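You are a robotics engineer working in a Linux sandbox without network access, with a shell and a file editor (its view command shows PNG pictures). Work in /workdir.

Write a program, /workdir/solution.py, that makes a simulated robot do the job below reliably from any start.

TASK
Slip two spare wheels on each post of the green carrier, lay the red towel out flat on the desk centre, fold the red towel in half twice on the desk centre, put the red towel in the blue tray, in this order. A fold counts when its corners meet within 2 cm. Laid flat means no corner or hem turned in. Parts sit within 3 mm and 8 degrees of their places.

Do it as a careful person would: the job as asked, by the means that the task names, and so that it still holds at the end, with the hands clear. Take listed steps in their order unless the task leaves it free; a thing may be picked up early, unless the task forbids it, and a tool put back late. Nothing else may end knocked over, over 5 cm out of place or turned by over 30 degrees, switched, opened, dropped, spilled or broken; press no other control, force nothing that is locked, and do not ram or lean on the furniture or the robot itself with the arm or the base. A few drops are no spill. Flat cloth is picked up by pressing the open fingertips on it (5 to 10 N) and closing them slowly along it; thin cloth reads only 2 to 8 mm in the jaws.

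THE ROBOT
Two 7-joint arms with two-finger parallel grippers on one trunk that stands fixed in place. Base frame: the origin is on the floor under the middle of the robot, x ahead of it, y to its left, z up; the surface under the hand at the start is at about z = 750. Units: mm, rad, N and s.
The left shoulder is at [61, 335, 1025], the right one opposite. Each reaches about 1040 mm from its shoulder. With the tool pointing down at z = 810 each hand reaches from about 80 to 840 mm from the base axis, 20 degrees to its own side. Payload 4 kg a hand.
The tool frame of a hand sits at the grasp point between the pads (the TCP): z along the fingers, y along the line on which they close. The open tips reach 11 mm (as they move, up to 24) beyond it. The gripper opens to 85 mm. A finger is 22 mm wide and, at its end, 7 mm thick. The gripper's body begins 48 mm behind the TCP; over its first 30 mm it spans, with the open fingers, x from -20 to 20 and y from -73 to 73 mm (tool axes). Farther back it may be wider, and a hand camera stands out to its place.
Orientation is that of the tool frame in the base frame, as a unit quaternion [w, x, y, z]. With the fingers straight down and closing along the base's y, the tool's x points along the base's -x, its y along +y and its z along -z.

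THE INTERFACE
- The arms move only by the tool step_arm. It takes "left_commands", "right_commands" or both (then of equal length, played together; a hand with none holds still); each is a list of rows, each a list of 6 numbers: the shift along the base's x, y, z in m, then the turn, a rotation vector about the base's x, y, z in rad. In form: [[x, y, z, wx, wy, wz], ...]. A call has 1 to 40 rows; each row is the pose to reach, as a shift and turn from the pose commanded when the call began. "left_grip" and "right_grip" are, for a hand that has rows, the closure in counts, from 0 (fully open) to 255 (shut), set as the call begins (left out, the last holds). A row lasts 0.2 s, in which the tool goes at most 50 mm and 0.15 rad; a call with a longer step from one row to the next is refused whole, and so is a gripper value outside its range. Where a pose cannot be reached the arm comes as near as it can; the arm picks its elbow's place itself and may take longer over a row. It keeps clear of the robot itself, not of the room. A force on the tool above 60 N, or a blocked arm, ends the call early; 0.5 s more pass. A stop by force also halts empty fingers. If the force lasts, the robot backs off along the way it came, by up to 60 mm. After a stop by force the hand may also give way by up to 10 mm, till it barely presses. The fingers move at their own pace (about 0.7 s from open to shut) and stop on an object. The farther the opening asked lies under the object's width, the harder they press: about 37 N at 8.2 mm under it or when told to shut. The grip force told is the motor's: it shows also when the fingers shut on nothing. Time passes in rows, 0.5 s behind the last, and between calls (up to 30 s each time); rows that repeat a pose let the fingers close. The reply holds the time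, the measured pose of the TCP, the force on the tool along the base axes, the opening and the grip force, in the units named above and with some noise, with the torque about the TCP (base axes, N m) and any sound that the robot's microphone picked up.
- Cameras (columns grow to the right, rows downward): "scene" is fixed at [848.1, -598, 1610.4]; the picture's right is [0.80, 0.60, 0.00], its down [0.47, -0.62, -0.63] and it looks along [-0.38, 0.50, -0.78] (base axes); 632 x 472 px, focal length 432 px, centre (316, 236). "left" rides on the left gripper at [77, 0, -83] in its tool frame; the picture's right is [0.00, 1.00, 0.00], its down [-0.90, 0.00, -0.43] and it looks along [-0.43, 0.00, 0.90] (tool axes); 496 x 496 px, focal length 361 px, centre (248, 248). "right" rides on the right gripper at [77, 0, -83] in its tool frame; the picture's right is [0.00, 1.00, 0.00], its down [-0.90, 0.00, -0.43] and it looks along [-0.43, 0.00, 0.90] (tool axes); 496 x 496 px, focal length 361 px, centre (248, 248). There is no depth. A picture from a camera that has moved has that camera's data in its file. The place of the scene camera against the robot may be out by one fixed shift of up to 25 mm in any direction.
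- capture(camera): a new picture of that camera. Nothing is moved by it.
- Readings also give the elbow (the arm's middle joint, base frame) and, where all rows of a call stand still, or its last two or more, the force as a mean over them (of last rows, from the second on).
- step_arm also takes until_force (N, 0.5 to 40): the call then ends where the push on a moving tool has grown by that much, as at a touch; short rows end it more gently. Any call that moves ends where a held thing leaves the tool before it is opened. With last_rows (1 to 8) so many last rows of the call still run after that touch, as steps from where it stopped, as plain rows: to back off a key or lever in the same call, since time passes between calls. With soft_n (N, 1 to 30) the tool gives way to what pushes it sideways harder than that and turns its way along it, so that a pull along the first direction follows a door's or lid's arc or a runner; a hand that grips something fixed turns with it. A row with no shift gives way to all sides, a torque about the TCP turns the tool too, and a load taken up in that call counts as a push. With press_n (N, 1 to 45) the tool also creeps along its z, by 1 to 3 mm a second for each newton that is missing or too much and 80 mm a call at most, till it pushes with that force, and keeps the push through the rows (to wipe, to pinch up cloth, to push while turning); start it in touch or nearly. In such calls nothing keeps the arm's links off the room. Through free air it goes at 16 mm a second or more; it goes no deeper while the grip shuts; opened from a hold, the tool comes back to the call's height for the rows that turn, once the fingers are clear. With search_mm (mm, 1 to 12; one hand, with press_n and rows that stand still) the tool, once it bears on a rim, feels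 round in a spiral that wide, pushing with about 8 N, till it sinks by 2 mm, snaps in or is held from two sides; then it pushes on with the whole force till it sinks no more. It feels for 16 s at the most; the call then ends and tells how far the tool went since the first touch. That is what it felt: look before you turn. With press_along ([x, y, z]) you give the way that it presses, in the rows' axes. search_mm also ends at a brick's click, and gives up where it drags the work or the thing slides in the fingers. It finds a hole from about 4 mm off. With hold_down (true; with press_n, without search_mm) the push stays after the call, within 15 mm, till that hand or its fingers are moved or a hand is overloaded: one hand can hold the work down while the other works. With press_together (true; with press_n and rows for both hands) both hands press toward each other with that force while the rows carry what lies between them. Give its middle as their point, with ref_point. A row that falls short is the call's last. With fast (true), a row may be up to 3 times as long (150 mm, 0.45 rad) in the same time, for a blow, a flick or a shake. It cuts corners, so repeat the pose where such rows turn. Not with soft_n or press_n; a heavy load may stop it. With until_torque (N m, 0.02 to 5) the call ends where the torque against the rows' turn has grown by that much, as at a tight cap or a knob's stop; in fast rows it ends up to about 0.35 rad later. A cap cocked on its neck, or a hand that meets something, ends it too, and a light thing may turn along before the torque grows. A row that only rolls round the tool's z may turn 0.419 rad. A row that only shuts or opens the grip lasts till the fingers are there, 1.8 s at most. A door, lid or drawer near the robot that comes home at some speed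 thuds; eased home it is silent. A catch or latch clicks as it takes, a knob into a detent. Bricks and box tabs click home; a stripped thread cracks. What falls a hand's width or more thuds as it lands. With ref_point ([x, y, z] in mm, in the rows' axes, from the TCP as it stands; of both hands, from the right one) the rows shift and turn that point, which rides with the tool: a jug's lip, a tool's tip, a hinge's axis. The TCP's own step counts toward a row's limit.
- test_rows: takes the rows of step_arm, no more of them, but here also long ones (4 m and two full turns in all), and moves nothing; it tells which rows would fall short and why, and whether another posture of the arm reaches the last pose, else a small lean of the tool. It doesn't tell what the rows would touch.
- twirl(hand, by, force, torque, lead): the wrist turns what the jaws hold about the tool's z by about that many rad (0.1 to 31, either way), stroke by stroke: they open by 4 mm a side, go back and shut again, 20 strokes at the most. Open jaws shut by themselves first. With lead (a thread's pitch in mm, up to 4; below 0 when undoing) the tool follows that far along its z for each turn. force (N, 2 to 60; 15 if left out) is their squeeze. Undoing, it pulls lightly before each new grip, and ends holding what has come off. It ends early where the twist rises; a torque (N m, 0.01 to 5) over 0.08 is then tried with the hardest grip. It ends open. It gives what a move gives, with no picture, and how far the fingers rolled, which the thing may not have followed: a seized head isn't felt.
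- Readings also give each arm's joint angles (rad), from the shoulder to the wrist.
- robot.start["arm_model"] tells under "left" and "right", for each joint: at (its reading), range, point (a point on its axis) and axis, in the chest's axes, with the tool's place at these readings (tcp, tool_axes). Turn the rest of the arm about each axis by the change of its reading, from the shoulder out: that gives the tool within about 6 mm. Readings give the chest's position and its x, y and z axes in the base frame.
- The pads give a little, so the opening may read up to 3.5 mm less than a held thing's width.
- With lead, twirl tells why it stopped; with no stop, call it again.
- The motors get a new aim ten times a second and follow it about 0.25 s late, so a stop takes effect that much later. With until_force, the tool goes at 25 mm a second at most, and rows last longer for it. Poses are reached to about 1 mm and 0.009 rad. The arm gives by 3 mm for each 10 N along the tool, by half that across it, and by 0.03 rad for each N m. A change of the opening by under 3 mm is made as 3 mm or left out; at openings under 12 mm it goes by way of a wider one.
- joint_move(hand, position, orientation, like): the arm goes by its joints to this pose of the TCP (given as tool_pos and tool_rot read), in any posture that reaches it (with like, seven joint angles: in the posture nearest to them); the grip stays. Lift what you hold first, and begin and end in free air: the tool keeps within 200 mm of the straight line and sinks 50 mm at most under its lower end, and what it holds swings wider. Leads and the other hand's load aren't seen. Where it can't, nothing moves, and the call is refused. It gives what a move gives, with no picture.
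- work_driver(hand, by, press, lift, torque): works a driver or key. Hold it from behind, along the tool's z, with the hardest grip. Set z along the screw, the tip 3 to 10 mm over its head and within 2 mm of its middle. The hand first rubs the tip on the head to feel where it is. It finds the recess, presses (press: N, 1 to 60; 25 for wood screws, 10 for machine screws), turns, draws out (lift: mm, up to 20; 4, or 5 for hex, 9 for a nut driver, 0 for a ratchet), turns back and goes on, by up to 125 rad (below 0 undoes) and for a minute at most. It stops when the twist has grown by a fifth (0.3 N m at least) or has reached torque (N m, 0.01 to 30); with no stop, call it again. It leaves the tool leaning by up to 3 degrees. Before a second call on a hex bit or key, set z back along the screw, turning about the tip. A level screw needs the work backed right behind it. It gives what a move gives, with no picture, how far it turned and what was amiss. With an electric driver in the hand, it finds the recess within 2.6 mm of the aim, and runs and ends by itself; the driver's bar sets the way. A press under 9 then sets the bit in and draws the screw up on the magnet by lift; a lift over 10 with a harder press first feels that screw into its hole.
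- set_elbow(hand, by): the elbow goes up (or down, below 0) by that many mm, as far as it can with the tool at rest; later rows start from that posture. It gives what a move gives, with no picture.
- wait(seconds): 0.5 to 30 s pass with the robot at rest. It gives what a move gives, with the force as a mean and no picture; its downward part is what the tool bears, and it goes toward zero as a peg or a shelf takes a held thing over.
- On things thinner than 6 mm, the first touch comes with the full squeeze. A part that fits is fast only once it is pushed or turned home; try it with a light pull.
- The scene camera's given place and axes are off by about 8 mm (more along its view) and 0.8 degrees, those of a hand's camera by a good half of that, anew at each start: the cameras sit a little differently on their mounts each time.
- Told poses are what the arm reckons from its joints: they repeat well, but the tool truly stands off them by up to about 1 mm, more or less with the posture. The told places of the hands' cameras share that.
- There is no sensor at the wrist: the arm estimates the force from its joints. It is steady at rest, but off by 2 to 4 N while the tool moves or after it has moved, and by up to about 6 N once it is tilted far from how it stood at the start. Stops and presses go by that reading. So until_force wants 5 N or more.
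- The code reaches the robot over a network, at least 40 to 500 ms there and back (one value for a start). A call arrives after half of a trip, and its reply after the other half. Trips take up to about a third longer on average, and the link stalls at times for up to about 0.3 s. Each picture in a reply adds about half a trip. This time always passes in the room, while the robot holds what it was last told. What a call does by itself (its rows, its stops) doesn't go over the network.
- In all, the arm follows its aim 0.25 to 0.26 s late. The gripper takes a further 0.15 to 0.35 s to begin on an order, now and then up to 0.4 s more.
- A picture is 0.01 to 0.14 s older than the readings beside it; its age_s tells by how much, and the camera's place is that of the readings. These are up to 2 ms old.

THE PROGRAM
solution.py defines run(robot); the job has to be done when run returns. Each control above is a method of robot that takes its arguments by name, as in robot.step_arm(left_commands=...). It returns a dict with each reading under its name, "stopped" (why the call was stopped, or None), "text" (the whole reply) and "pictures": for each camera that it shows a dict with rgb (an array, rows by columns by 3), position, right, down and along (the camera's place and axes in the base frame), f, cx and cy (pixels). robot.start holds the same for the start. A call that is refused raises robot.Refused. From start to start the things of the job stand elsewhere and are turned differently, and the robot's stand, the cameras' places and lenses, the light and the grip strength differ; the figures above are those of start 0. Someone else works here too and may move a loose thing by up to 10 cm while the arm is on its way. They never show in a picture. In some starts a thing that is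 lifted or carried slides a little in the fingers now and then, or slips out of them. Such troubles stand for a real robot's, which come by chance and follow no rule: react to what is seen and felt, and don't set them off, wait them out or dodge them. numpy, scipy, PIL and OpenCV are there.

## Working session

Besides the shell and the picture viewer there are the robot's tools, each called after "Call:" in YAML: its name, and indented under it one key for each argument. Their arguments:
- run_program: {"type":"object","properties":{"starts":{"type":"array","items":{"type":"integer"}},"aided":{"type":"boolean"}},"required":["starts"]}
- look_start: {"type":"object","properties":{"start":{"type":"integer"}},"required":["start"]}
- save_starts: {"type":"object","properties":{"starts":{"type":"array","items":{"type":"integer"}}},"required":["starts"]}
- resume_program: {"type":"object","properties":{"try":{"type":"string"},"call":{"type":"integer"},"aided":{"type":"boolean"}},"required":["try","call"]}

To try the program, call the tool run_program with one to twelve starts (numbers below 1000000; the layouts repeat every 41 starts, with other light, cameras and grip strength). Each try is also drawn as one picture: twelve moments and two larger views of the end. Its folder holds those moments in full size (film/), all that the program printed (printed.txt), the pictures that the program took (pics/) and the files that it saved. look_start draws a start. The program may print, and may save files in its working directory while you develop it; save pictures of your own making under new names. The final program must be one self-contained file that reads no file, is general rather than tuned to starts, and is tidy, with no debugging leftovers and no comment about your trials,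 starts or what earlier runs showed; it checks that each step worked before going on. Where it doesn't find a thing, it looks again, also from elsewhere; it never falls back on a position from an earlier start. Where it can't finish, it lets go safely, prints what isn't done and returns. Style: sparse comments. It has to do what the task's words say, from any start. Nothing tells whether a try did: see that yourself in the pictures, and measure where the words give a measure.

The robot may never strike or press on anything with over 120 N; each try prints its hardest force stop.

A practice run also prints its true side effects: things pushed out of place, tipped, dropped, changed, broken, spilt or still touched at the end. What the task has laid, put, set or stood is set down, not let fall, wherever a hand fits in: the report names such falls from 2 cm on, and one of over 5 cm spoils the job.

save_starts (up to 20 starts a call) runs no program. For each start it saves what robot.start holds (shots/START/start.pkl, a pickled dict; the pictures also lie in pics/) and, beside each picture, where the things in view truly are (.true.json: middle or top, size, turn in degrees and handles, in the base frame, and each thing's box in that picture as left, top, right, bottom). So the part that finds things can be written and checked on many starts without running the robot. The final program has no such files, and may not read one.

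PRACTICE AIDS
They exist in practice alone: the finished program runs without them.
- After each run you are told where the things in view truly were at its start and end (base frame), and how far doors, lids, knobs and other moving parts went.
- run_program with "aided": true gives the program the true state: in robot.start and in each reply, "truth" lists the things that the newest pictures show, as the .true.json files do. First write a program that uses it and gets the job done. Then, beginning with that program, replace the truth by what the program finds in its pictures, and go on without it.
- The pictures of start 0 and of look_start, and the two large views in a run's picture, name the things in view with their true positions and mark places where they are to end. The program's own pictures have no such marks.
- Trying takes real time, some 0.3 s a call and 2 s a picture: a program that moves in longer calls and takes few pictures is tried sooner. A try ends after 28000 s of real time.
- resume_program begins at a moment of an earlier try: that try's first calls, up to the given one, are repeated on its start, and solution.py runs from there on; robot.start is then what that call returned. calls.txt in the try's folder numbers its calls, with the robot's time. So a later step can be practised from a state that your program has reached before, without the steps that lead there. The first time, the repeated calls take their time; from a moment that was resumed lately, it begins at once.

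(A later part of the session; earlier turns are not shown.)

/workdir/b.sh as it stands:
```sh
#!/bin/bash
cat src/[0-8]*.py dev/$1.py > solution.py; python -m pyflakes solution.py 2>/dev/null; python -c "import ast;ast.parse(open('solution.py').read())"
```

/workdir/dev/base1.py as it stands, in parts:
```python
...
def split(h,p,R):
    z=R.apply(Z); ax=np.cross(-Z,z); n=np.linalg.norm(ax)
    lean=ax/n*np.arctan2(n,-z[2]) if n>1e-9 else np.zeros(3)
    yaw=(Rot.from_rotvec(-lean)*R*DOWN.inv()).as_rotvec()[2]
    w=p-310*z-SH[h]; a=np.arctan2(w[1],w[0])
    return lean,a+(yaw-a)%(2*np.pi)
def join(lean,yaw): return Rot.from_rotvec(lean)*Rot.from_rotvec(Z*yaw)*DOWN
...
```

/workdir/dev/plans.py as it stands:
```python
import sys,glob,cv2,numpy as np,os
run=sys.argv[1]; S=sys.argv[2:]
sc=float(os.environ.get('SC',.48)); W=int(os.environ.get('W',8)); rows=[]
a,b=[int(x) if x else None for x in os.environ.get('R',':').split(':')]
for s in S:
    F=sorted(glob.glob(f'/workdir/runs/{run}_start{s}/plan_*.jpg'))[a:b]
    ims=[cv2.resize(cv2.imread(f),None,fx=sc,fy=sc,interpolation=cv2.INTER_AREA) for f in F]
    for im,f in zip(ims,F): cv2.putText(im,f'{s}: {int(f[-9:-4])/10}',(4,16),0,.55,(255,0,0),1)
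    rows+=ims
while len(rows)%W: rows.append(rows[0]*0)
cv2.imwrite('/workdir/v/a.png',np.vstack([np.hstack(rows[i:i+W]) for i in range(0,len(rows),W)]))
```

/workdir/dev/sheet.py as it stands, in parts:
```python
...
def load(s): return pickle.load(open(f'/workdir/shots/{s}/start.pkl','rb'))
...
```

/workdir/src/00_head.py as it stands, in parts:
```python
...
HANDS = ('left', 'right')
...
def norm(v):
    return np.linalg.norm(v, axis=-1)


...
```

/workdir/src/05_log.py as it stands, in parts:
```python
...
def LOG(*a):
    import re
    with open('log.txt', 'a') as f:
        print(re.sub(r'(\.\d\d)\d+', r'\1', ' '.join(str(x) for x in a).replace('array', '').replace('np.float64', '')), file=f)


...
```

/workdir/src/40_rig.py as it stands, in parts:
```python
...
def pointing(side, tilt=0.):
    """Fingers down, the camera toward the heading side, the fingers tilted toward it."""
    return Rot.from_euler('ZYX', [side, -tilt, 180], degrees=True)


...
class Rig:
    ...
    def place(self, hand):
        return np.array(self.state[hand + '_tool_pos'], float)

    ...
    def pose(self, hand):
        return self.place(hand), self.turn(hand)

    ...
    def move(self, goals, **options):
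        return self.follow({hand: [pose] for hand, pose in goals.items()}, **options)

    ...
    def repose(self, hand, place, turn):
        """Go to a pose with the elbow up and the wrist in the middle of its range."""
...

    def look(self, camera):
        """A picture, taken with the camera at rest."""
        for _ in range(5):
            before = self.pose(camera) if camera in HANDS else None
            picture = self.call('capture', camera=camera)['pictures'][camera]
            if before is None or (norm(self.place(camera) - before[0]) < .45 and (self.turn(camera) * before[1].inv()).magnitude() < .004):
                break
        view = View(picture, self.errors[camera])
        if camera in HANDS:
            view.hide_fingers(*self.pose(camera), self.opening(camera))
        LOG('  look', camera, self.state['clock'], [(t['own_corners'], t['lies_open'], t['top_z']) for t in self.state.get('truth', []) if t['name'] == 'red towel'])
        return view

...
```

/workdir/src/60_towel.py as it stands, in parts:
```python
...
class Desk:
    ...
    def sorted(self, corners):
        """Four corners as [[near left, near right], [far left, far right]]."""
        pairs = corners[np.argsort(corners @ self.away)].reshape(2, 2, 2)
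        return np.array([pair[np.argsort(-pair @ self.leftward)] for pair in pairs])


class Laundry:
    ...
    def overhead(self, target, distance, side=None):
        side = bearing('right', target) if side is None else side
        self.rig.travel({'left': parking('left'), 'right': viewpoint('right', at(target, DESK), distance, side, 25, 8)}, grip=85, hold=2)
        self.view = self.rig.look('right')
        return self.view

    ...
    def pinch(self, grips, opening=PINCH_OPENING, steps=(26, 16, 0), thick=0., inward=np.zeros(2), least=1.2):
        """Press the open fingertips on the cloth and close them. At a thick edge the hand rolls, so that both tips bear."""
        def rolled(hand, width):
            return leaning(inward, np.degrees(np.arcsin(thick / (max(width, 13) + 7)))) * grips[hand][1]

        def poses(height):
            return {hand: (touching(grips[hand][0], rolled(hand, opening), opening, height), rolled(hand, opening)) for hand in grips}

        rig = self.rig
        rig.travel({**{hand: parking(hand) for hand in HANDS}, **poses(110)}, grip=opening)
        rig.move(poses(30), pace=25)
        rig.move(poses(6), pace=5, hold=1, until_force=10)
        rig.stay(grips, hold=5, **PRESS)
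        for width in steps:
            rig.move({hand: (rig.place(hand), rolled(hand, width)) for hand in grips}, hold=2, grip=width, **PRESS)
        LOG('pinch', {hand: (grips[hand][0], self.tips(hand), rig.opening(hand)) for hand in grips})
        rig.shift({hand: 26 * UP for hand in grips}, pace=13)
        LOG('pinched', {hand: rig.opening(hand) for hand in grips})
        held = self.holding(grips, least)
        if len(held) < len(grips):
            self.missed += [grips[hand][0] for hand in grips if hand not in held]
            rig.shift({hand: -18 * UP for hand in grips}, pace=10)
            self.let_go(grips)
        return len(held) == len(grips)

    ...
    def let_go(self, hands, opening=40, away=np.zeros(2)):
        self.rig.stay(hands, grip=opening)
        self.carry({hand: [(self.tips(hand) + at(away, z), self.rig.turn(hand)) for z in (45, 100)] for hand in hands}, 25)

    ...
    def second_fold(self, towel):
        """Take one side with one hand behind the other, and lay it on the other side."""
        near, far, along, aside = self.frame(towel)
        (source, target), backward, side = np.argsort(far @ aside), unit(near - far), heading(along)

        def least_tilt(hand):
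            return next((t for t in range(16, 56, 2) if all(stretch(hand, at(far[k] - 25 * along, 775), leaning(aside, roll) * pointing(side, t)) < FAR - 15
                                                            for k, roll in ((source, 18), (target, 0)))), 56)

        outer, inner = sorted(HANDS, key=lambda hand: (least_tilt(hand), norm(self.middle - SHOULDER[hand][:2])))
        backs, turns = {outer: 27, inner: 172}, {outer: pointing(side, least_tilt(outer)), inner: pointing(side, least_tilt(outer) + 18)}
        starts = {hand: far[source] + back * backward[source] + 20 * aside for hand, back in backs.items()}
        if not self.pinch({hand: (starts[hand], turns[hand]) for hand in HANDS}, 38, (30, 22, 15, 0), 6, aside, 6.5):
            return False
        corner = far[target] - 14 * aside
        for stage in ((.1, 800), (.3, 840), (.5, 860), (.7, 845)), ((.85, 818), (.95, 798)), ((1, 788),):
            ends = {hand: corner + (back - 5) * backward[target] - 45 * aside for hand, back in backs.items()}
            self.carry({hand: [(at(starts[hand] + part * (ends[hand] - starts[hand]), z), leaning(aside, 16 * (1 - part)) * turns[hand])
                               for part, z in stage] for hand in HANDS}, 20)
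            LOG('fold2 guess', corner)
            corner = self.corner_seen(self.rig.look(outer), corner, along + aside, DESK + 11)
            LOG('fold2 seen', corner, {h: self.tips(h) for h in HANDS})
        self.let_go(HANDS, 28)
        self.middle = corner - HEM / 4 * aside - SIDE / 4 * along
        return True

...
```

```bash
cd /workdir; cat > dev/s1.py <<'E'
import sys,json,glob
S=[]
for f in sorted(glob.glob(f'/workdir/runs/{sys.argv[1]}_start*/log.txt')):
    for l in open(f):
        if l.startswith('sample'):
            d=json.loads(l[7:]); d['s']=f.split('start')[1].split('/')[0]; S.append(d)
for d in sorted(S,key=lambda d:(d['w'],d['e'])):
    I=lambda a:','.join('%d'%round(x) for x in a)
    print(f"{d['s']:>2}.{d['n']} w{d['w']} e{d['e']:.0f} b{d['back']} t{d['tilt']} k{d['thick']} F{d['force']} off {I(d['off'])} j {I(d['jaws'])} > {I(d['jaws2'])} B {I(d['rel'][0])} T {I(d['rel'][1])}")
E
python dev/s1.py 034
```

```text
16.3 w38 e-6 b14 t22 k9 F7 off 3,-1 j 6,3 > 6,3 B 5,-7,-11 T 14,-6,-1
13.2 w38 e-4 b24 t30 k3 F10 off 0,3 j 4,4 > 4,3 B 15,-17,-3 T 19,-1,1
18.4 w38 e-3 b14 t22 k9 F7 off -1,0 j 8,4 > 8,3 B 6,-7,-15 T 9,-3,-2
13.4 w38 e-3 b6 t30 k6 F7 off 0,-2 j 3,6 > 3,6 B -74,-73,-108 T 6,-1,-7
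 3.5 w38 e-3 b6 t16 k6 F7 off 0,2 j 8,0 > 8,0 B 7,0,-7 T 6,-1,1
 1.7 w38 e-3 b24 t38 k6 F7 off -13,-3 j 4,0 > 4,0 B 37,-23,-37 T 13,-16,-15
 1.2 w38 e-2 b6 t38 k6 F7 off 5,1 j 8,0 > 8,0 B 5,-2,-8 T 10,-3,3
18.5 w38 e-1 b6 t22 k9 F7 off 0,1 j 8,0 > 8,0 B 4,-10,-9 T 8,-4,5
 1.0 w38 e-0 b6 t38 k3 F7 off 4,8 j 8,8 > 8,8 B -10,-6,-21 T 11,-3,0
16.0 w38 e0 b6 t22 k6 F10 off 3,5 j 5,9 > 5,9 B 6,-2,-4 T 9,-3,10
18.1 w38 e0 b6 t22 k3 F10 off 0,3 j 9,7 > 8,7 B 7,-3,-7 T 6,-4,4
 3.0 w38 e2 b14 t16 k9 F10 off -1,12 j 6,4 > 6,4 B 15,-5,-8 T 11,-4,19
 7.2 w38 e5 b24 t28 k9 F7 off 13,-10 j 3,0 > 2,0 B 29,-119,-107 T -11,-30,-48
13.5 w38 e5 b14 t28 k6 F7 off 15,4 j 4,0 > 4,0 B 26,-126,-106 T 31,-9,-1
16.1 w38 e6 b14 t22 k3 F10 off -1,-1 j 8,4 > 8,4 B 13,-5,-25 T 9,-16,-10
16.0 w38 e6 b14 t32 k9 F7 off 4,7 j 4,0 > 4,0 B 17,0,-11 T 19,-3,-1
18.7 w38 e6 b6 t22 k9 F10 off 0,1 j 0,0 > 0,0 B 6,-111,-107 T 8,-114,-100
16.4 w38 e6 b6 t22 k6 F10 off 3,-2 j 4,8 > 4,6 B -92,-72,-107 T 8,1,-3
13.5 w46 e-9 b14 t30 k6 F7 off 5,5 j 4,4 > 4,4 B -49,-82,-108 T 16,-2,2
18.6 w46 e-9 b14 t22 k3 F10 off 0,-2 j 5,0 > 5,0 B 15,-28,-7 T 12,-2,-1
 1.5 w46 e-8 b6 t38 k6 F7 off 1,3 j 5,0 > 5,0 B -4,-8,-14 T 1,-1,-1
 3.6 w46 e-8 b24 t16 k3 F7 off 1,7 j 0,3 > 0,3 B -36,-118,-83 T -36,-114,-72
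18.2 w46 e-7 b6 t26 k3 F10 off -5,1 j 12,7 > 11,7 B 8,-7,-7 T 7,-9,11
 1.6 w46 e-6 b6 t38 k3 F7 off -7,2 j 5,0 > 4,0 B 15,-31,-26 T 1,-1,-4
13.1 w46 e-6 b14 t28 k3 F7 off 5,6 j 9,6 > 8,5 B 13,-9,-9 T 20,-8,1
13.4 w46 e-5 b24 t28 k6 F7 off 5,4 j 6,4 > 6,4 B 15,-1,-16 T 26,-8,-8
18.8 w46 e-4 b14 t22 k6 F10 off 2,-6 j 8,0 > 8,0 B 7,2,-9 T 13,-3,-7
13.3 w46 e-3 b14 t30 k9 F10 off -4,-2 j 8,4 > 8,4 B 11,1,-13 T 13,-3,-5
13.0 w46 e0 b24 t28 k6 F7 off 3,12 j 6,8 > 6,8 B 6,-24,-8 T 24,-4,0
13.3 w46 e1 b6 t28 k9 F7 off 6,2 j 8,6 > 8,6 B -1,0,-11 T 8,-3,-7
 3.7 w46 e2 b6 t16 k3 F10 off 2,-3 j 0,4 > 0,4 B -55,-114,-108 T -74,-104,-80
 7.0 w46 e2 b6 t24 k3 F7 off 3,12 j 7,3 > 7,3 B 3,-6,-13 T 9,-2,1
13.6 w46 e2 b14 t30 k9 F10 off -3,10 j 7,4 > 7,4 B 13,-11,-8 T 13,-7,12
13.2 w46 e2 b6 t28 k3 F7 off 7,4 j 8,6 > 8,6 B 5,-5,-9 T 9,-4,6
16.2 w46 e2 b24 t32 k9 F10 off -4,-11 j 6,0 > 6,0 B 24,-11,-8 T 21,-17,-12
 7.0 w46 e2 b24 t28 k6 F7 off 2,9 j 4,4 > 4,4 B -53,-103,-107 T 20,-9,-2
16.2 w46 e3 b14 t22 k9 F7 off -2,6 j 8,10 > 8,9 B 5,-17,-10 T 14,-2,3
18.3 w46 e4 b14 t22 k9 F10 off 4,1 j 5,4 > 4,4 B 6,-13,-22 T 14,0,-8
 1.3 w46 e5 b6 t38 k6 F7 off 11,4 j 8,0 > 8,0 B 1,-8,-18 T 15,-6,-3
 3.8 w46 e7 b6 t16 k9 F10 off -6,-9 j 4,0 > 4,0 B 21,-130,-108 T 15,-3,-20
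18.1 w46 e7 b14 t26 k9 F7 off -2,3 j 7,8 > 7,8 B 9,-6,-32 T -3,-18,-21
 7.1 w56 e-9 b6 t28 k3 F7 off 7,0 j 7,7 > 7,7 B 5,0,-6 T 14,-3,5
 1.0 w56 e-9 b6 t28 k3 F7 off 6,7 j 7,8 > 7,8 B 5,-1,-2 T 9,-8,31
18.3 w56 e-9 b6 t26 k6 F10 off 0,0 j 8,10 > 8,9 B 4,-4,-2 T 4,-6,8
 1.8 w56 e-7 b6 t38 k3 F10 off -14,-8 j 4,0 > 4,0 B 21,-13,-27 T 3,0,-6
13.0 w56 e-7 b24 t30 k9 F7 off 3,9 j 6,8 > 6,7 B 18,-11,-7 T 16,-10,25
13.6 w56 e-6 b6 t28 k6 F7 off 1,11 j 3,4 > 3,4 B -84,-98,-106 T 2,1,-12
18.4 w56 e-5 b6 t26 k9 F10 off -2,-1 j 8,4 > 8,4 B 8,-2,-6 T 6,-4,4
 3.1 w56 e-5 b24 t16 k9 F7 off -1,3 j 9,8 > 9,8 B 22,-11,-4 T 16,-9,18
 1.1 w56 e-4 b24 t38 k6 F7 off 9,7 j 9,8 > 8,8 B 22,-10,-7 T 30,-11,3
 1.1 w56 e-2 b6 t28 k9 F10 off 5,4 j 8,8 > 8,8 B 5,-1,-5 T 11,-3,6
 7.1 w56 e-2 b24 t24 k9 F7 off -4,0 j 8,5 > 8,5 B 24,-2,-11 T 22,-5,2
 1.4 w56 e-0 b14 t38 k9 F10 off 7,3 j 8,0 > 8,0 B 7,-16,-12 T 18,-17,0
18.2 w56 e2 b24 t22 k9 F7 off 1,2 j 8,9 > 7,8 B 15,-5,-13 T 22,-4,-1
16.1 w56 e2 b14 t32 k9 F10 off 4,3 j 8,0 > 7,0 B 21,-9,-8 T 21,-15,-3
 3.4 w56 e2 b6 t16 k6 F10 off 1,5 j 10,9 > 10,9 B 2,-2,-12 T 5,-2,0
 3.2 w56 e3 b24 t16 k9 F10 off -3,4 j 10,8 > 10,8 B 17,-12,-18 T 23,-5,2
13.1 w56 e3 b6 t30 k3 F10 off 0,4 j 7,8 > 7,8 B 3,-11,-22 T 4,-4,5
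 7.2 w56 e4 b6 t24 k6 F10 off -3,-3 j 8,8 > 8,8 B 7,3,-8 T 5,0,-9
18.0 w56 e4 b24 t26 k3 F7 off -2,6 j 12,7 > 12,7 B 25,-18,-18 T 22,-15,-1
 3.3 w56 e5 b24 t16 k3 F10 off -1,3 j 9,9 > 9,8 B 21,-9,-18 T 21,-3,2
 1.2 w56 e6 b14 t28 k3 F7 off 3,-3 j 9,6 > 9,5 B 13,-4,-23 T 15,-8,-10
18.0 w56 e6 b6 t22 k9 F10 off 6,9 j 8,4 > 8,4 B 6,-8,-24 T 8,-4,2
```

```bash
cd /workdir; R=-14: W=7 SC=.5 python dev/plans.py 034 3; grep -E "^(choose|pinched|taut|laid|placed)" runs/034_start3/log.txt | tail -52 | cut -c1-150
```

```text
choose [(2.63), (2.19), (2.15), (1.8)] {'left': (([595.51,  52.77]), ([42.42,  0.  ]), (0.06), (0.0)), 'right': (([ 651.08, -138.57]), ([-90.22,   0. 
pinched {'left': 7.6, 'right': 4.3}
taut 220.75 [(7.2, [-1.2, -0.9, -0.4]), (4.3, [-0.4, 3.7, -1.2])]
laid [7.2, 4.3]
choose [(2.92), (2.54), (1.75), (1.6)] {'left': (([509.43,  95.74]), ([73.63,  0.  ]), (90.06), (0.0)), 'right': (([ 444.96, -133.43]), ([-102.94,    
pinched {'left': 4.3, 'right': 4.3}
taut 242.34 [(4.3, [-0.1, -0.1, -0.6]), (4.3, [-0.8, 2.9, -0.9])]
laid [4.3, 4.3]
placed [[  15.06  129.08]
pinched {'left': 4.3, 'right': 4.3}
pinched {'left': 4.3, 'right': 6.5}
pinched {'left': 7.9, 'right': 9.2}
pinched {'left': 8.4, 'right': 9.6}
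pinched {'left': 8.8, 'right': 9.2}
pinched {'left': 8.8, 'right': 10.0}
pinched {'left': 0.0, 'right': 7.6}
pinched {'left': 3.1, 'right': 0.0}
pinched {'left': 4.3, 'right': 0.0}
pinched {'left': 0.0, 'right': 3.6}
choose [(2.11), (2.08), (1.99), (1.71)] {'left': (([ 657.14, -120.23]), ([ -1.28, -20.  ]), (0.06), (0.25)), 'right': (([ 631.43, -339.96]), ([-83.86,
pinched {'left': 0.0, 'right': 0.0}
choose [(1.85), (1.8), (1.77), (1.41)] {'left': (([ 499.56, -113.62]), ([89.19,  0.  ]), (0.06), (0.0)), 'right': (([ 648.51, -122.93]), ([0.97, 0.  ]
pinched {'left': 0.0, 'right': 0.0}
choose [(1.41), (1.34), (1.33), (1.25)] {'left': (([ 645.08, -136.82]), ([90.04, 20.  ]), (90.06), (0.25)), 'right': (([ 627.07, -333.83]), ([-86.04, 
pinched {'left': 0.0, 'right': 0.0}
choose [(1.27), (1.22), (1.07), (1.07)] {'left': (([ 501.62, -116.25]), ([71.8,  0. ]), (75.06), (0.0)), 'right': (([ 505.08, -266.3 ]), ([-113.39,   
pinched {'left': 0.0, 'right': 0.0}
choose [(0.79), (0.67), (0.63), (0.63)] {'left': (([ 507.75, -122.49]), ([88.51,  0.  ]), (90.06), (0.0)), 'right': (([ 529.96, -340.27]), ([-54.76,  
pinched {'left': 0.0, 'right': 0.0}
choose [(0.48), (0.27), (0.25), (0.21)] {'right': (([ 530.56, -334.3 ]), ([-52.42,   0.  ]), (0.06), (0.0))}
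pinched {'right': 10.8}
laid [6.8]
choose [(1.69), (1.67), (1.44), (1.42)] {'left': (([517.89,  -0.31]), ([80.72,  0.  ]), (75.06), (0.0)), 'right': (([ 570.07, -159.46]), ([-61.25,   0
pinched {'left': 0.0, 'right': 0.0}
choose [(1.45), (1.41), (1.31), (1.3)] {'left': (([524.75,  -6.07]), ([95.2,  0. ]), (90.06), (0.0)), 'right': (([ 570.57, -156.95]), ([-50.51,   0.  
pinched {'left': 0.0, 'right': 0.0}
choose [(0.98), (0.95), (0.9), (0.88)] {'left': (([506.64, -29.44]), ([92.65,  0.  ]), (75.06), (0.21)), 'right': (([ 572.91, -150.92]), ([-49.09,   0
pinched {'left': 0.0, 'right': 0.0}
choose [(0.91), (0.69), (0.69), (0.54)] {'left': (([579.63,   2.17]), ([31.01,  0.  ]), (0.06), (0.0)), 'right': (([793.43, -74.86]), ([ 51.81, -20.  
pinched {'left': 0.0, 'right': 0.0}
choose [(0.61), (0.53), (0.53), (0.51)] {'left': (([577.54,  -3.42]), ([30.59,  0.  ]), (0.06), (0.0)), 'right': (([787.36, -75.57]), ([ 51.72, -20.  
pinched {'left': 0.0, 'right': 0.0}
choose [(0.48), (0.41), (0.32), (0.19)] {'right': (([518.52, -31.2 ]), ([122.17,   0.  ]), (-89.93), (0.0))}
pinched {'right': 4.8}
laid [4.0]
choose [(2.51), (2.19), (1.91), (1.77)] {'left': (([794.88, -56.2 ]), ([-53.38, -30.  ]), (0.06), (0.37)), 'right': (([ 599.94, -170.12]), ([-51.02,  
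pinched {'left': 0.0, 'right': 0.0}
choose [(2.21), (2.15), (1.76), (1.46)] {'left': (([788.58, -55.02]), ([-55.48, -30.  ]), (0.06), (0.37)), 'right': (([ 599.84, -164.33]), ([-51.19,  
pinched {'left': 0.0, 'right': 0.0}
```

View /workdir/v/a.png

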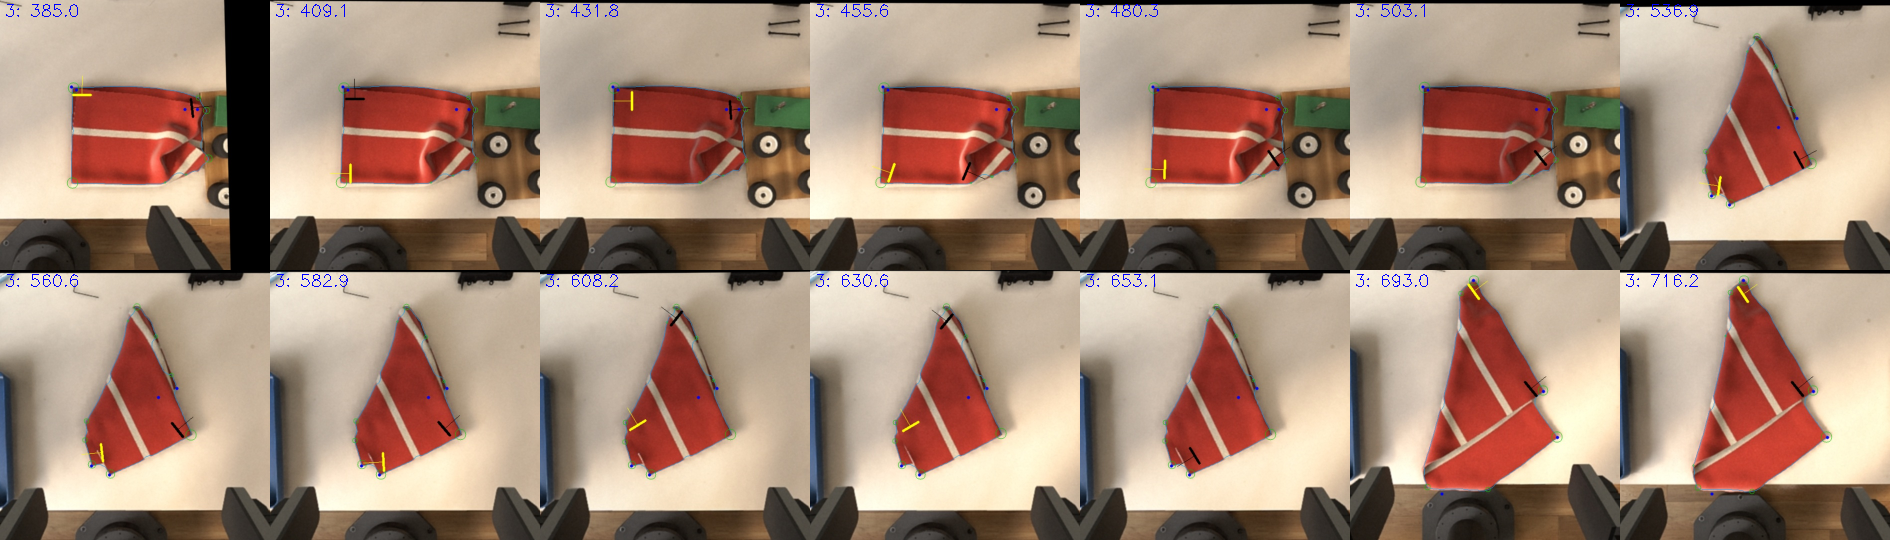

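```bash
cd /workdir; grep -E "^(pinch |  stop|  SHORT)" runs/034_start3/log.txt | tail -26 | cut -c1-260; tail -22 runs/034_start3/calls.txt | cut -c1-200
```

```text
  SHORT 604.6 ['left hand out of reach, approached as far as the arm can: row 3 (row 3: joint 1 at its end (1 is at the shoulder); short by 9.0 mm and 0.0 rad)']
  SHORT 614.5 ['left hand out of reach, approached as far as the arm can: row 13 (row 13: joint 1 at its end (1 is at the shoulder); short by 24.0 mm and 0.01 rad)']
  SHORT 615.3 ['left hand out of reach, approached as far as the arm can: row 1 (row 1: joint 1 at its end (1 is at the shoulder); short by 18.0 mm and 0.0 rad)']
  SHORT 616.3 ['left hand out of reach, approached as far as the arm can: row 2 (row 2: joint 1 at its end (1 is at the shoulder); short by 6.0 mm and 0.0 rad)']
  SHORT 619.5 ['left hand out of reach, approached as far as the arm can: row 1 (row 1: joint 1 at its end (1 is at the shoulder); short by 0.0 mm and 0.01 rad)']
  SHORT 620.8 ['left hand out of reach, approached as far as the arm can: row 1 (row 1: joint 1 at its end (1 is at the shoulder); short by 0.0 mm and 0.0 rad)']
  SHORT 622.1 ['left hand out of reach, approached as far as the arm can: row 1 (row 1: joint 1 at its end (1 is at the shoulder); short by 0.0 mm and 0.0 rad)']
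pinch {'left': (([579.63,   2.17]), ([568.99,  57.15, 862.2 ]), 0.0), 'right': (([793.43, -74.86]), ([779.33, -74.27, 832.82]), 0.0)}
  SHORT 623.0 ['left hand out of reach, approached as far as the arm can: row 1 (row 1: joint 1 at its end (1 is at the shoulder); short by 6.0 mm and 0.01 rad)']
  SHORT 627.2 ['left hand out of reach, approached as far as the arm can: row 2 (row 2: joint 1 at its end (1 is at the shoulder); short by 11.0 mm and 0.0 rad)']
  SHORT 637.0 ['left hand out of reach, approached as far as the arm can: row 13 (row 13: joint 1 at its end (1 is at the shoulder); short by 30.0 mm and 0.01 rad)']
  SHORT 637.9 ['left hand out of reach, approached as far as the arm can: row 1 (row 1: joint 1 at its end (1 is at the shoulder); short by 22.0 mm and 0.0 rad)']
  SHORT 639.1 ['left hand out of reach, approached as far as the arm can: row 3 (row 3: joint 1 at its end (1 is at the shoulder); short by 6.0 mm and 0.0 rad)']
pinch {'left': (([577.54,  -3.42]), ([562.84,  55.74, 856.3 ]), 0.0), 'right': (([787.36, -75.57]), ([774.37, -74.25, 827.57]), 0.0)}
  SHORT 649.7 ['left hand out of reach, approached as far as the arm can: row 1 (row 1: joint 1 at its end (1 is at the shoulder); short by 11.0 mm and 0.0 rad)']
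pinch {'right': (([518.52, -31.2 ]), ([519.6 , -30.56, 756.8 ]), 6.0)}
  SHORT 699.7 ['left hand out of reach, approached as far as the arm can: row 16 (row 16: joint 1 at its end (1 is at the shoulder); short by 20.0 mm and 0.03 rad)']
  SHORT 700.5 ['left hand out of reach, approached as far as the arm can: row 1 (row 1: joint 1 at its end (1 is at the shoulder); short by 20.0 mm and 0.01 rad)']
  SHORT 701.5 ['left hand out of reach, approached as far as the arm can: row 2 (row 2: joint 1 at its end (1 is at the shoulder); short by 5.0 mm and 0.0 rad)']
pinch {'left': (([794.88, -56.2 ]), ([766.54, -11.03, 849.61]), 0.0), 'right': (([ 599.94, -170.12]), ([ 596.03, -165.62,  814.7 ]), 0.0)}
  SHORT 712.2 ['left hand out of reach, approached as far as the arm can: row 4 (row 4: joint 1 at its end (1 is at the shoulder); short by 3.0 mm and 0.0 rad)']
  SHORT 723.5 ['left hand out of reach, approached as far as the arm can: row 16 (row 16: joint 1 at its end (1 is at the shoulder); short by 16.0 mm and 0.03 rad)']
  SHORT 725.1 ['left hand out of reach, approached as far as the arm can: row 1 (row 1: joint 1 at its end (1 is at the shoulder); short by 17.0 mm and 0.01 rad)']
  SHORT 726.1 ['left hand out of reach, approached as far as the arm can: row 2 (row 2: joint 1 at its end (1 is at the shoulder); short by 6.0 mm and 0.0 rad)']
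pinch {'left': (([788.58, -55.02]), ([764.15, -12.94, 851.11]), 0.0), 'right': (([ 599.84, -164.33]), ([ 593.89, -160.71,  817.4 ]), 0.0)}
  SHORT 737.3 ['left hand out of reach, approached as far as the arm can: row 4 (row 4: joint 1 at its end (1 is at the shoulder); short by 9.0 mm and 0.0 rad)']
390 701.5 s step_arm
391 703.3 s step_arm
392 704.7 s step_arm
393 706.0 s step_arm
394 707.2 s step_arm
395 708.2 s step_arm
396 709.3 s step_arm
397 710.8 s step_arm
398 712.2 s step_arm
399 716.2 s step_arm
400 716.3 s capture
401 723.5 s step_arm
402 725.1 s step_arm
403 726.1 s step_arm
404 728.0 s step_arm
405 729.4 s step_arm
406 730.8 s step_arm
407 732.0 s step_arm
408 733.0 s step_arm
409 734.0 s step_arm
410 735.8 s step_arm
411 737.3 s step_arm
```

```bash
cd /workdir; python - <<'E'
import pickle,numpy as np
np.set_printoptions(precision=2,suppress=True,linewidth=200)
d=pickle.load(open('shots/3/start.pkl','rb'))
print([k for k in d if k not in('text',)])
for h in('left','right'):
    m=d['arm_model'][h]; print(h,m.keys() if isinstance(m,dict) else type(m))
    for k,v in m.items(): print(k,v)
E
grep -n "repose" src/*.py; grep -h SHORT runs/0{26,27,28,32,33,34}_start*/log.txt | grep -oE "(left|right) hand.*\(row [0-9]+: [^;]*" | sed -E 's/ out of reach.*row [0-9]+://' | sort | uniq -c; grep -m3 SHORT runs/034_start3/log.txt
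```

```text
['stopped', 'clock', 'left_tool_pos', 'left_tool_rot', 'left_ft_force', 'left_moment', 'left_width', 'left_gripper_force', 'left_joint angles', 'left_elbow', 'right_tool_pos', 'right_tool_rot', 'right_ft_force', 'right_moment', 'right_width', 'right_gripper_force', 'right_joint angles', 'right_elbow', 'chest position', 'chest axes', 'pictures', 'arm_model']
left dict_keys(['at', 'range', 'point', 'axis', 'slides', 'tcp', 'tool_axes'])
at [0.64682, 0.74386, 0.05637, 0.71297, -0.03752, 1.68424, 2.5316]
range [[-3.05433, 3.05433], [-2.19911, 2.19911], [-3.05433, 3.05433], [0.03491, 2.53073], [-3.05433, 3.05433], [-2.04204, 2.04204], [-3.05433, 3.05433]]
point [[60.0, 330.0, -128.4], [63.2, 334.3, 0.0], [180.8, 253.5, 154.8], [290.8, 162.5, 309.4], [456.9, 38.7, 333.0], [543.1, -21.7, 345.2], [543.3, -21.9, 177.7]]
axis [[0.0, 0.0, -1.0], [0.6026, 0.798, 0.0], [0.5403, -0.408, 0.7359], [0.5686, 0.8218, 0.0382], [0.8144, -0.5688, 0.1145], [0.5725, 0.8199, 0.0009], [0.0017, -0.0001, -1.0]]
slides [False, False, False, False, False, False, False]
tcp [543.5, -21.9, 35.7]
tool_axes [[-1.0, -0.0004, -0.0017], [-0.0004, 1.0, -0.0001], [0.0017, -0.0001, -1.0]]
right dict_keys(['at', 'range', 'point', 'axis', 'slides', 'tcp', 'tool_axes'])
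at [0.7559, 0.37053, 1.42244, 1.52385, -0.36634, 1.55945, -2.48151]
range [[-3.05433, 3.05433], [-2.19911, 2.19911], [-3.05433, 3.05433], [0.03491, 2.53073], [-3.05433, 3.05433], [-2.04204, 2.04204], [-3.05433, 3.05433]]
point [[60.0, -330.0, -128.4], [63.7, -333.9, 0.0], [123.5, -286.3, 196.1], [182.6, -229.3, 389.9], [350.9, -352.3, 385.6], [434.7, -417.1, 384.6], [435.0, -417.1, 217.1]]
axis [[0.0, 0.0, 1.0], [-0.686, 0.7276, 0.0], [-0.2635, -0.2484, -0.9321], [0.5694, 0.7399, -0.3582], [-0.7902, 0.6128, 0.0098], [0.6128, 0.7902, 0.0], [-0.0012, 0.0009, 1.0]]
slides [False, False, False, False, False, False, False]
tcp [435.2, -417.2, 75.1]
tool_axes [[-1.0, -0.0004, -0.0012], [-0.0004, 1.0, -0.0009], [0.0012, -0.0009, -1.0]]
src/40_rig.py:158:    def repose(self, hand, place, turn):
src/50_wheels.py:28:        rig.repose(self.hand, *viewpoint(self.hand, self.middle, 380, bearing(self.hand, self.middle)))
     55 left hand joint 1 at its end (1 is at the shoulder)
     38 left hand joint 4 at its end (1 is at the shoulder)
     20 left hand the arm would meet the other arm
     17 right hand the arm would meet the other arm
      1 right hand the arm would meet the robot's body
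  SHORT 227.3 ['left hand out of reach, approached as far as the arm can: row 1 (row 1: joint 4 at its end (1 is at the shoulder); short by 0.0 mm and 0.0 rad)']
  SHORT 276.2 ['left hand out of reach, approached as far as the arm can: row 1 (row 1: joint 4 at its end (1 is at the shoulder); short by 0.0 mm and 0.0 rad)']
  SHORT 277.8 ['left hand out of reach, approached as far as the arm can: row 1 (row 1: joint 4 at its end (1 is at the shoulder); short by 0.0 mm and 0.05 rad)']
```

```bash
cd /workdir; cat src/50_wheels.py
```

```text
# ---------------------------------------------------------------- wheels onto the posts

WHEEL_OPENING = 64.
HAND_BOXES = np.array([[[-11, 30, -22], [11, 41, 19]], [[-20, 30, -48], [20, 68, -22]], [[-38, 0, -120], [100, 73, -48]]])


class Mounting:
    hand = 'right'

    def __init__(self, rig):
        self.rig, self.carrier, self.middle = rig, None, None

    def locate(self):
        """Find the carrier, and calibrate the camera on the things round it."""
        rig = self.rig
        pictures = rig.robot.start['pictures']
        views = (View(pictures[camera]) for camera in ('right', 'scene', 'left') if camera in pictures)
        sweep = (rig.look_from(self.hand, viewpoint(self.hand, at(SHOULDER[self.hand][:2] + 520 * toward(a), DESK), 480, a))
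                 for a in (0, -35, -70, 25))
        for view in itertools.chain(views, sweep):
            self.carrier = spot_carrier(view)
            if self.carrier:
                break
        else:
            raise GiveUp('the carrier was not found')
        near = [w.top for w in spot_wheels(view) if norm(w.top - self.carrier.top) < 280]
        self.middle = at(np.mean([self.carrier.top, *near], 0), DESK + 12)
        rig.repose(self.hand, *viewpoint(self.hand, self.middle, 380, bearing(self.hand, self.middle)))
        rig.calibrate(self.hand, self.middle)

    def overviews(self):
        away = bearing(self.hand, self.middle)
        for distance, aside in ((380, 0), (480, 0), (420, 160), (420, -160)):
            target = self.middle + at(aside * toward(away + 90) + (distance - 380) * -.5 * toward(away), 0)
            yield self.rig.look_from(self.hand, viewpoint(self.hand, target, distance, away))

    def loose_wheels(self, view):
        wheels = [w.refined([view]) for w in spot_wheels(view)]
        return [w for w in wheels if w and abs(w.top[2] - DESK - 30) < 22 and w.has_bore(view)
                and all(norm((w.top - self.carrier.on_post(post, 24))[:2]) > 20 for post in (0, 1))]

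    def see_carrier(self):
        """Measure the carrier and count its wheels from above, wherever it stands now."""
        known = self.carrier
        for distance, aside in ((250, 0), (250, 25), (400, 0), (250, 0), (260, -25), (480, 0), (250, 0), (230, 15)):
            target = known.top + aside * known.across
            view = self.rig.look_from(self.hand, viewpoint(self.hand, target, distance, bearing(self.hand, target), 8, 17))
            spotted = spot_carrier(view, known)
            guesses = [known, spotted] if spotted else [known]
            if spotted and norm(spotted.top - known.top) > 12:
                guesses.reverse()
            found = next((c for guess in guesses for c in [guess.counted(view).refined([view])] if c), None)
            LOG('carrier', found and (found.load, found.top, found.axis, heading(found.along)), spotted and spotted.top)
            if found and distance < 300 and norm(found.top - target) < 40:
                self.carrier = found
                return
            known = found or spotted or known
        raise GiveUp('the carrier could not be seen clearly')

    def lean(self):
        """How far the fingers must tilt for the hand to reach both posts."""
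        def reach(tilt):
            return max(stretch(self.hand, top, swing(UP, self.carrier.axis) * pointing(bearing(self.hand, top), tilt))
                       for top in (self.carrier.on_post(post, 100) for post in (0, 1)))
        return next((tilt for tilt in range(0, 30, 3) if reach(tilt) < FAR - 15), 30)

    def grasp(self, wheel, others):
        """The pose for taking a wheel that leaves most room beside the fingers, and that room."""
        carrier, lean, away = self.carrier, self.lean(), bearing(self.hand, wheel.top)
        things = [w.circle(TYRE) for w in others] + [carrier.on_post(p, h)[None] for p in (0, 1) for h in range(0, 61, 6)]
        things += [carrier.upper_wheel(p).circle(TYRE) - d * UP for p in np.flatnonzero(carrier.load) for d in (0, 12, 24)]
        things += [np.linspace(a, b, 20) for a, b in itertools.combinations(carrier.corners()[::2], 2)]
        things, options = np.concatenate(things), []
        for side in range(-90, 91, 10):
            turn = swing(UP, wheel.axis) * pointing(away + side, lean)
            place = wheel.top - wheel.axis * (10 - 8 * np.sin(np.radians(lean))) - turn.apply(12 * UP)
            local = turn.inv().apply(things - place)
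            local[:, 1] = abs(local[:, 1])
            room = norm(np.maximum(np.maximum(HAND_BOXES[:, :1] - local, local - HAND_BOXES[:, 1:]), 0)).min()
            reach = stretch(self.hand, place, turn)
            options.append((min(room, 9) - abs(side) / 60 - max(reach - FAR, NEAR - reach, 0) / 5, place, turn))
        return max(options, key=lambda o: o[0])

    def pick(self):
        """Take a loose wheel. Returns it in the tool's frame, or None."""
        rig, hand = self.rig, self.hand
        wheels = next((found for view in self.overviews() for found in [self.loose_wheels(view)] if found), None)
        if not wheels:
            raise GiveUp('no loose wheel was found')
        wheel = max(wheels, key=lambda w: self.grasp(w, [o for o in wheels if o is not w])[0] - norm(w.top - self.carrier.top) / 100)
        others = [Wheel(at(w.top, DESK + 31), w.axis) for w in wheels if w is not wheel]
        first = rig.look_from(hand, viewpoint(hand, wheel.top, 210, bearing(hand, wheel.top)), grip=WHEEL_OPENING)
        wheel = next((w for w in self.loose_wheels(first) if norm((w.top - wheel.top)[:2]) < 15), None)
        if not wheel:
            return None
        _, place, turn = self.grasp(wheel, others)
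        rig.settle({hand: (place + 62 * wheel.axis, turn)})
        second = rig.look(hand)
        seen = wheel.refined([second])
        if not seen or norm(seen.top - wheel.top) > 7:
            return None
        wheel = seen.refined([first, second]) or seen
        _, place, turn = self.grasp(wheel, others)
        rig.settle({hand: (place + 30 * wheel.axis, turn)}, pace=20)
        seen = wheel.refined([rig.look(hand)])
        LOG('wheel', wheel.top, wheel.tilt, seen and (seen.top - wheel.top), 'lean', self.lean())
        if seen and norm(seen.top - wheel.top) < 4 and not rig.move({hand: (place, turn)}, pace=5, until_force=12):
            rig.stay([hand], grip=0)
            LOG('grip', rig.opening(hand))
            if 44 < rig.opening(hand) < 53:
                held = Wheel(rig.turn(hand).inv().apply(wheel.top - rig.place(hand)), rig.turn(hand).inv().apply(wheel.axis))
                rig.shift({hand: 15 * wheel.axis}, pace=8)
                rig.shift({hand: 85 * UP}, pace=25)
                return held
            rig.stay([hand], grip=WHEEL_OPENING)
        rig.shift({hand: 70 * wheel.axis}, pace=20)
        return None

    def in_hand(self, held, view):
        """How the wheel sits in the fingers now, or None if it is gone."""
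        place, turn = self.rig.pose(self.hand)
        if self.rig.opening(self.hand) < 20:
            return None
        guess = Wheel(place + turn.apply(held.top), turn.apply(held.axis))
        for wheel in [guess] + [w for w in spot_wheels(view, guess.top[2]) if norm(w.top - guess.top) < 35]:
            seen = wheel.refined([view])
            if seen:
                return Wheel(turn.inv().apply(seen.top - place), turn.inv().apply(seen.axis))
        return None

    def over_post(self, held, height):
        """The pose that has the held wheel's upper face on the post's axis at this height."""
        top = self.carrier.on_post(np.argmin(self.carrier.load), height + LIP)
        turn = pointing(bearing(self.hand, top), self.lean())
        turn = swing(turn.apply(held.axis), self.carrier.axis) * turn
        return top - turn.apply(held.top), turn

    def line_up(self, held):
        """Bring the wheel just over the post. Returns how it is held, or None if it was lost."""
        rig, hand = self.rig, self.hand
        for _ in range(4):
            self.see_carrier()
            for gap in (25, 7, 7):
                if rig.opening(hand) < 20:
                    return None
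                rig.settle({hand: self.over_post(held, POST_HIGH + WHEEL_HIGH + gap)}, within=.5, pace=25 if gap > 10 else 8)
                view, before = rig.look(hand), held
                held = self.in_hand(held, view)
                LOG('held', gap, held and (held.top, held.axis, held.top - before.top))
                if not held:
                    return None
                if not self.carrier.stands(view):
                    LOG('carrier moved')
                    break
                if gap < 10 and norm(held.top - before.top) < 1 and between(held.axis, before.axis) < 2:
                    return held
            rig.shift({hand: 25 * UP})
        return held

    def slip_on(self, held):
        """Lower the wheel along the post and let go. Returns False if it did not find the post."""
        rig, hand, axis = self.rig, self.hand, self.carrier.axis
        seat, turn = self.over_post(held, WHEEL_HIGH * (min(self.carrier.load) + 1))
        start = rig.place(hand)
        rig.move({hand: (seat - 3 * axis, turn)}, pace=5, until_force=9)
        LOG('down', (rig.place(hand) - seat) @ axis, rig.state['right_ft_force'], rig.state['stopped'])
        if (rig.place(hand) - seat) @ axis > 3:
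            rig.stay([hand], press_n=10, search_mm=4, press_along=(-axis).tolist(), hold=3)
            LOG('search', (rig.place(hand) - seat) @ axis, rig.state['text'][-300:])
        if (start - rig.place(hand)) @ axis < 20 and rig.opening(hand) > 20:
            rig.shift({hand: 30 * axis}, pace=10)
            return False
        if (rig.place(hand) - seat) @ axis > 3:
            rig.move({hand: (rig.place(hand) - ((rig.place(hand) - seat) @ axis + 3) * axis, turn)}, pace=5, until_force=14, soft_n=5)
        rig.stay([hand], grip=WHEEL_OPENING)
        rig.shift({hand: 85 * axis}, pace=15)
        return True

    def run(self):
        self.locate()
        for _ in range(14):
            self.see_carrier()
            if self.carrier.load == (2, 2):
                return
            held = self.pick()
            for _ in range(4):
                held = held and self.line_up(held)
                if not held or self.slip_on(held):
                    break
        raise GiveUp('not all four wheels are on the posts')
```

```bash
cd /workdir; python - <<'E'
p='src/60_towel.py'; s=open(p).read()
s=s.replace("backs, turns = {outer: 27, inner: 172}, {outer: pointing(side, least_tilt(outer)), inner: pointing(side, least_tilt(outer) + 18)}",
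"backs, turns = {outer: 13, inner: 158}, {outer: pointing(side, least_tilt(outer)), inner: pointing(side, least_tilt(outer) + 17)}")
s=s.replace("backward[source] + 20 * aside for hand","backward[source] + 19 * aside for hand")
s=s.replace("for hand in HANDS}, 38, (30, 22, 15, 0), 6, aside, 6.5)","for hand in HANDS}, 56, (46, 36, 26, 16, 0), 6, aside, 5.5)")
s=s.replace("far[k] - 25 * along, 775","far[k] - 13 * along, 775")
s=s.replace("corner = far[target] - 14 * aside","corner = far[target] - 10 * aside")
s=s.replace("((.1, 800), (.3, 840), (.5, 860), (.7, 845)), ((.85, 818), (.95, 798)), ((1, 788),):","((.1, 796), (.3, 830), (.5, 846), (.7, 836)), ((.85, 814), (.95, 796)), ((1, 786),):")
s=s.replace("(back - 5) * backward[target] - 45 * aside","(back - 5) * backward[target] - 58 * aside")
s=s.replace("self.let_go(HANDS, 28)","self.let_go(HANDS, 34)")
s=s.replace('''grip=85, hold=2)
        self.view''','''grip=85, hold=2)
        self.rig.unwind()
        self.view''')
s=s.replace('''        rig.move(poses(30), pace=25)
''','''        rig.move(poses(30), pace=25, hold=1)
        if any(norm(rig.place(hand) - place) > 14 for hand, (place, _) in poses(30).items()):
            LOG('verdict: not reached', {hand: rig.place(hand) - place for hand, (place, _) in poses(30).items()})
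            self.missed += [grips[hand][0] for hand in grips]
            self.let_go(grips)
            return False
''')
open(p,'w').write(s)
p='src/40_rig.py'; s=open(p).read()
s=s.replace('''    def look(self, camera):''','''    def unwind(self):
        """Give the plain posture back to an arm whose joints have drifted toward their ends."""
        for hand in HANDS:
            LOG('joints', hand, np.array(self.state[hand + '_joint angles']))
            if np.any(np.abs(self.state[hand + '_joint angles'])[:5:2] > [1.9, 1.3, 2.2]):
                self.repose(hand, *self.pose(hand))
                LOG('joints anew', hand, np.array(self.state[hand + '_joint angles']))

    def look(self, camera):''')
open(p,'w').write(s)
E
./b.sh r_towel
```

```text
(no output)
```

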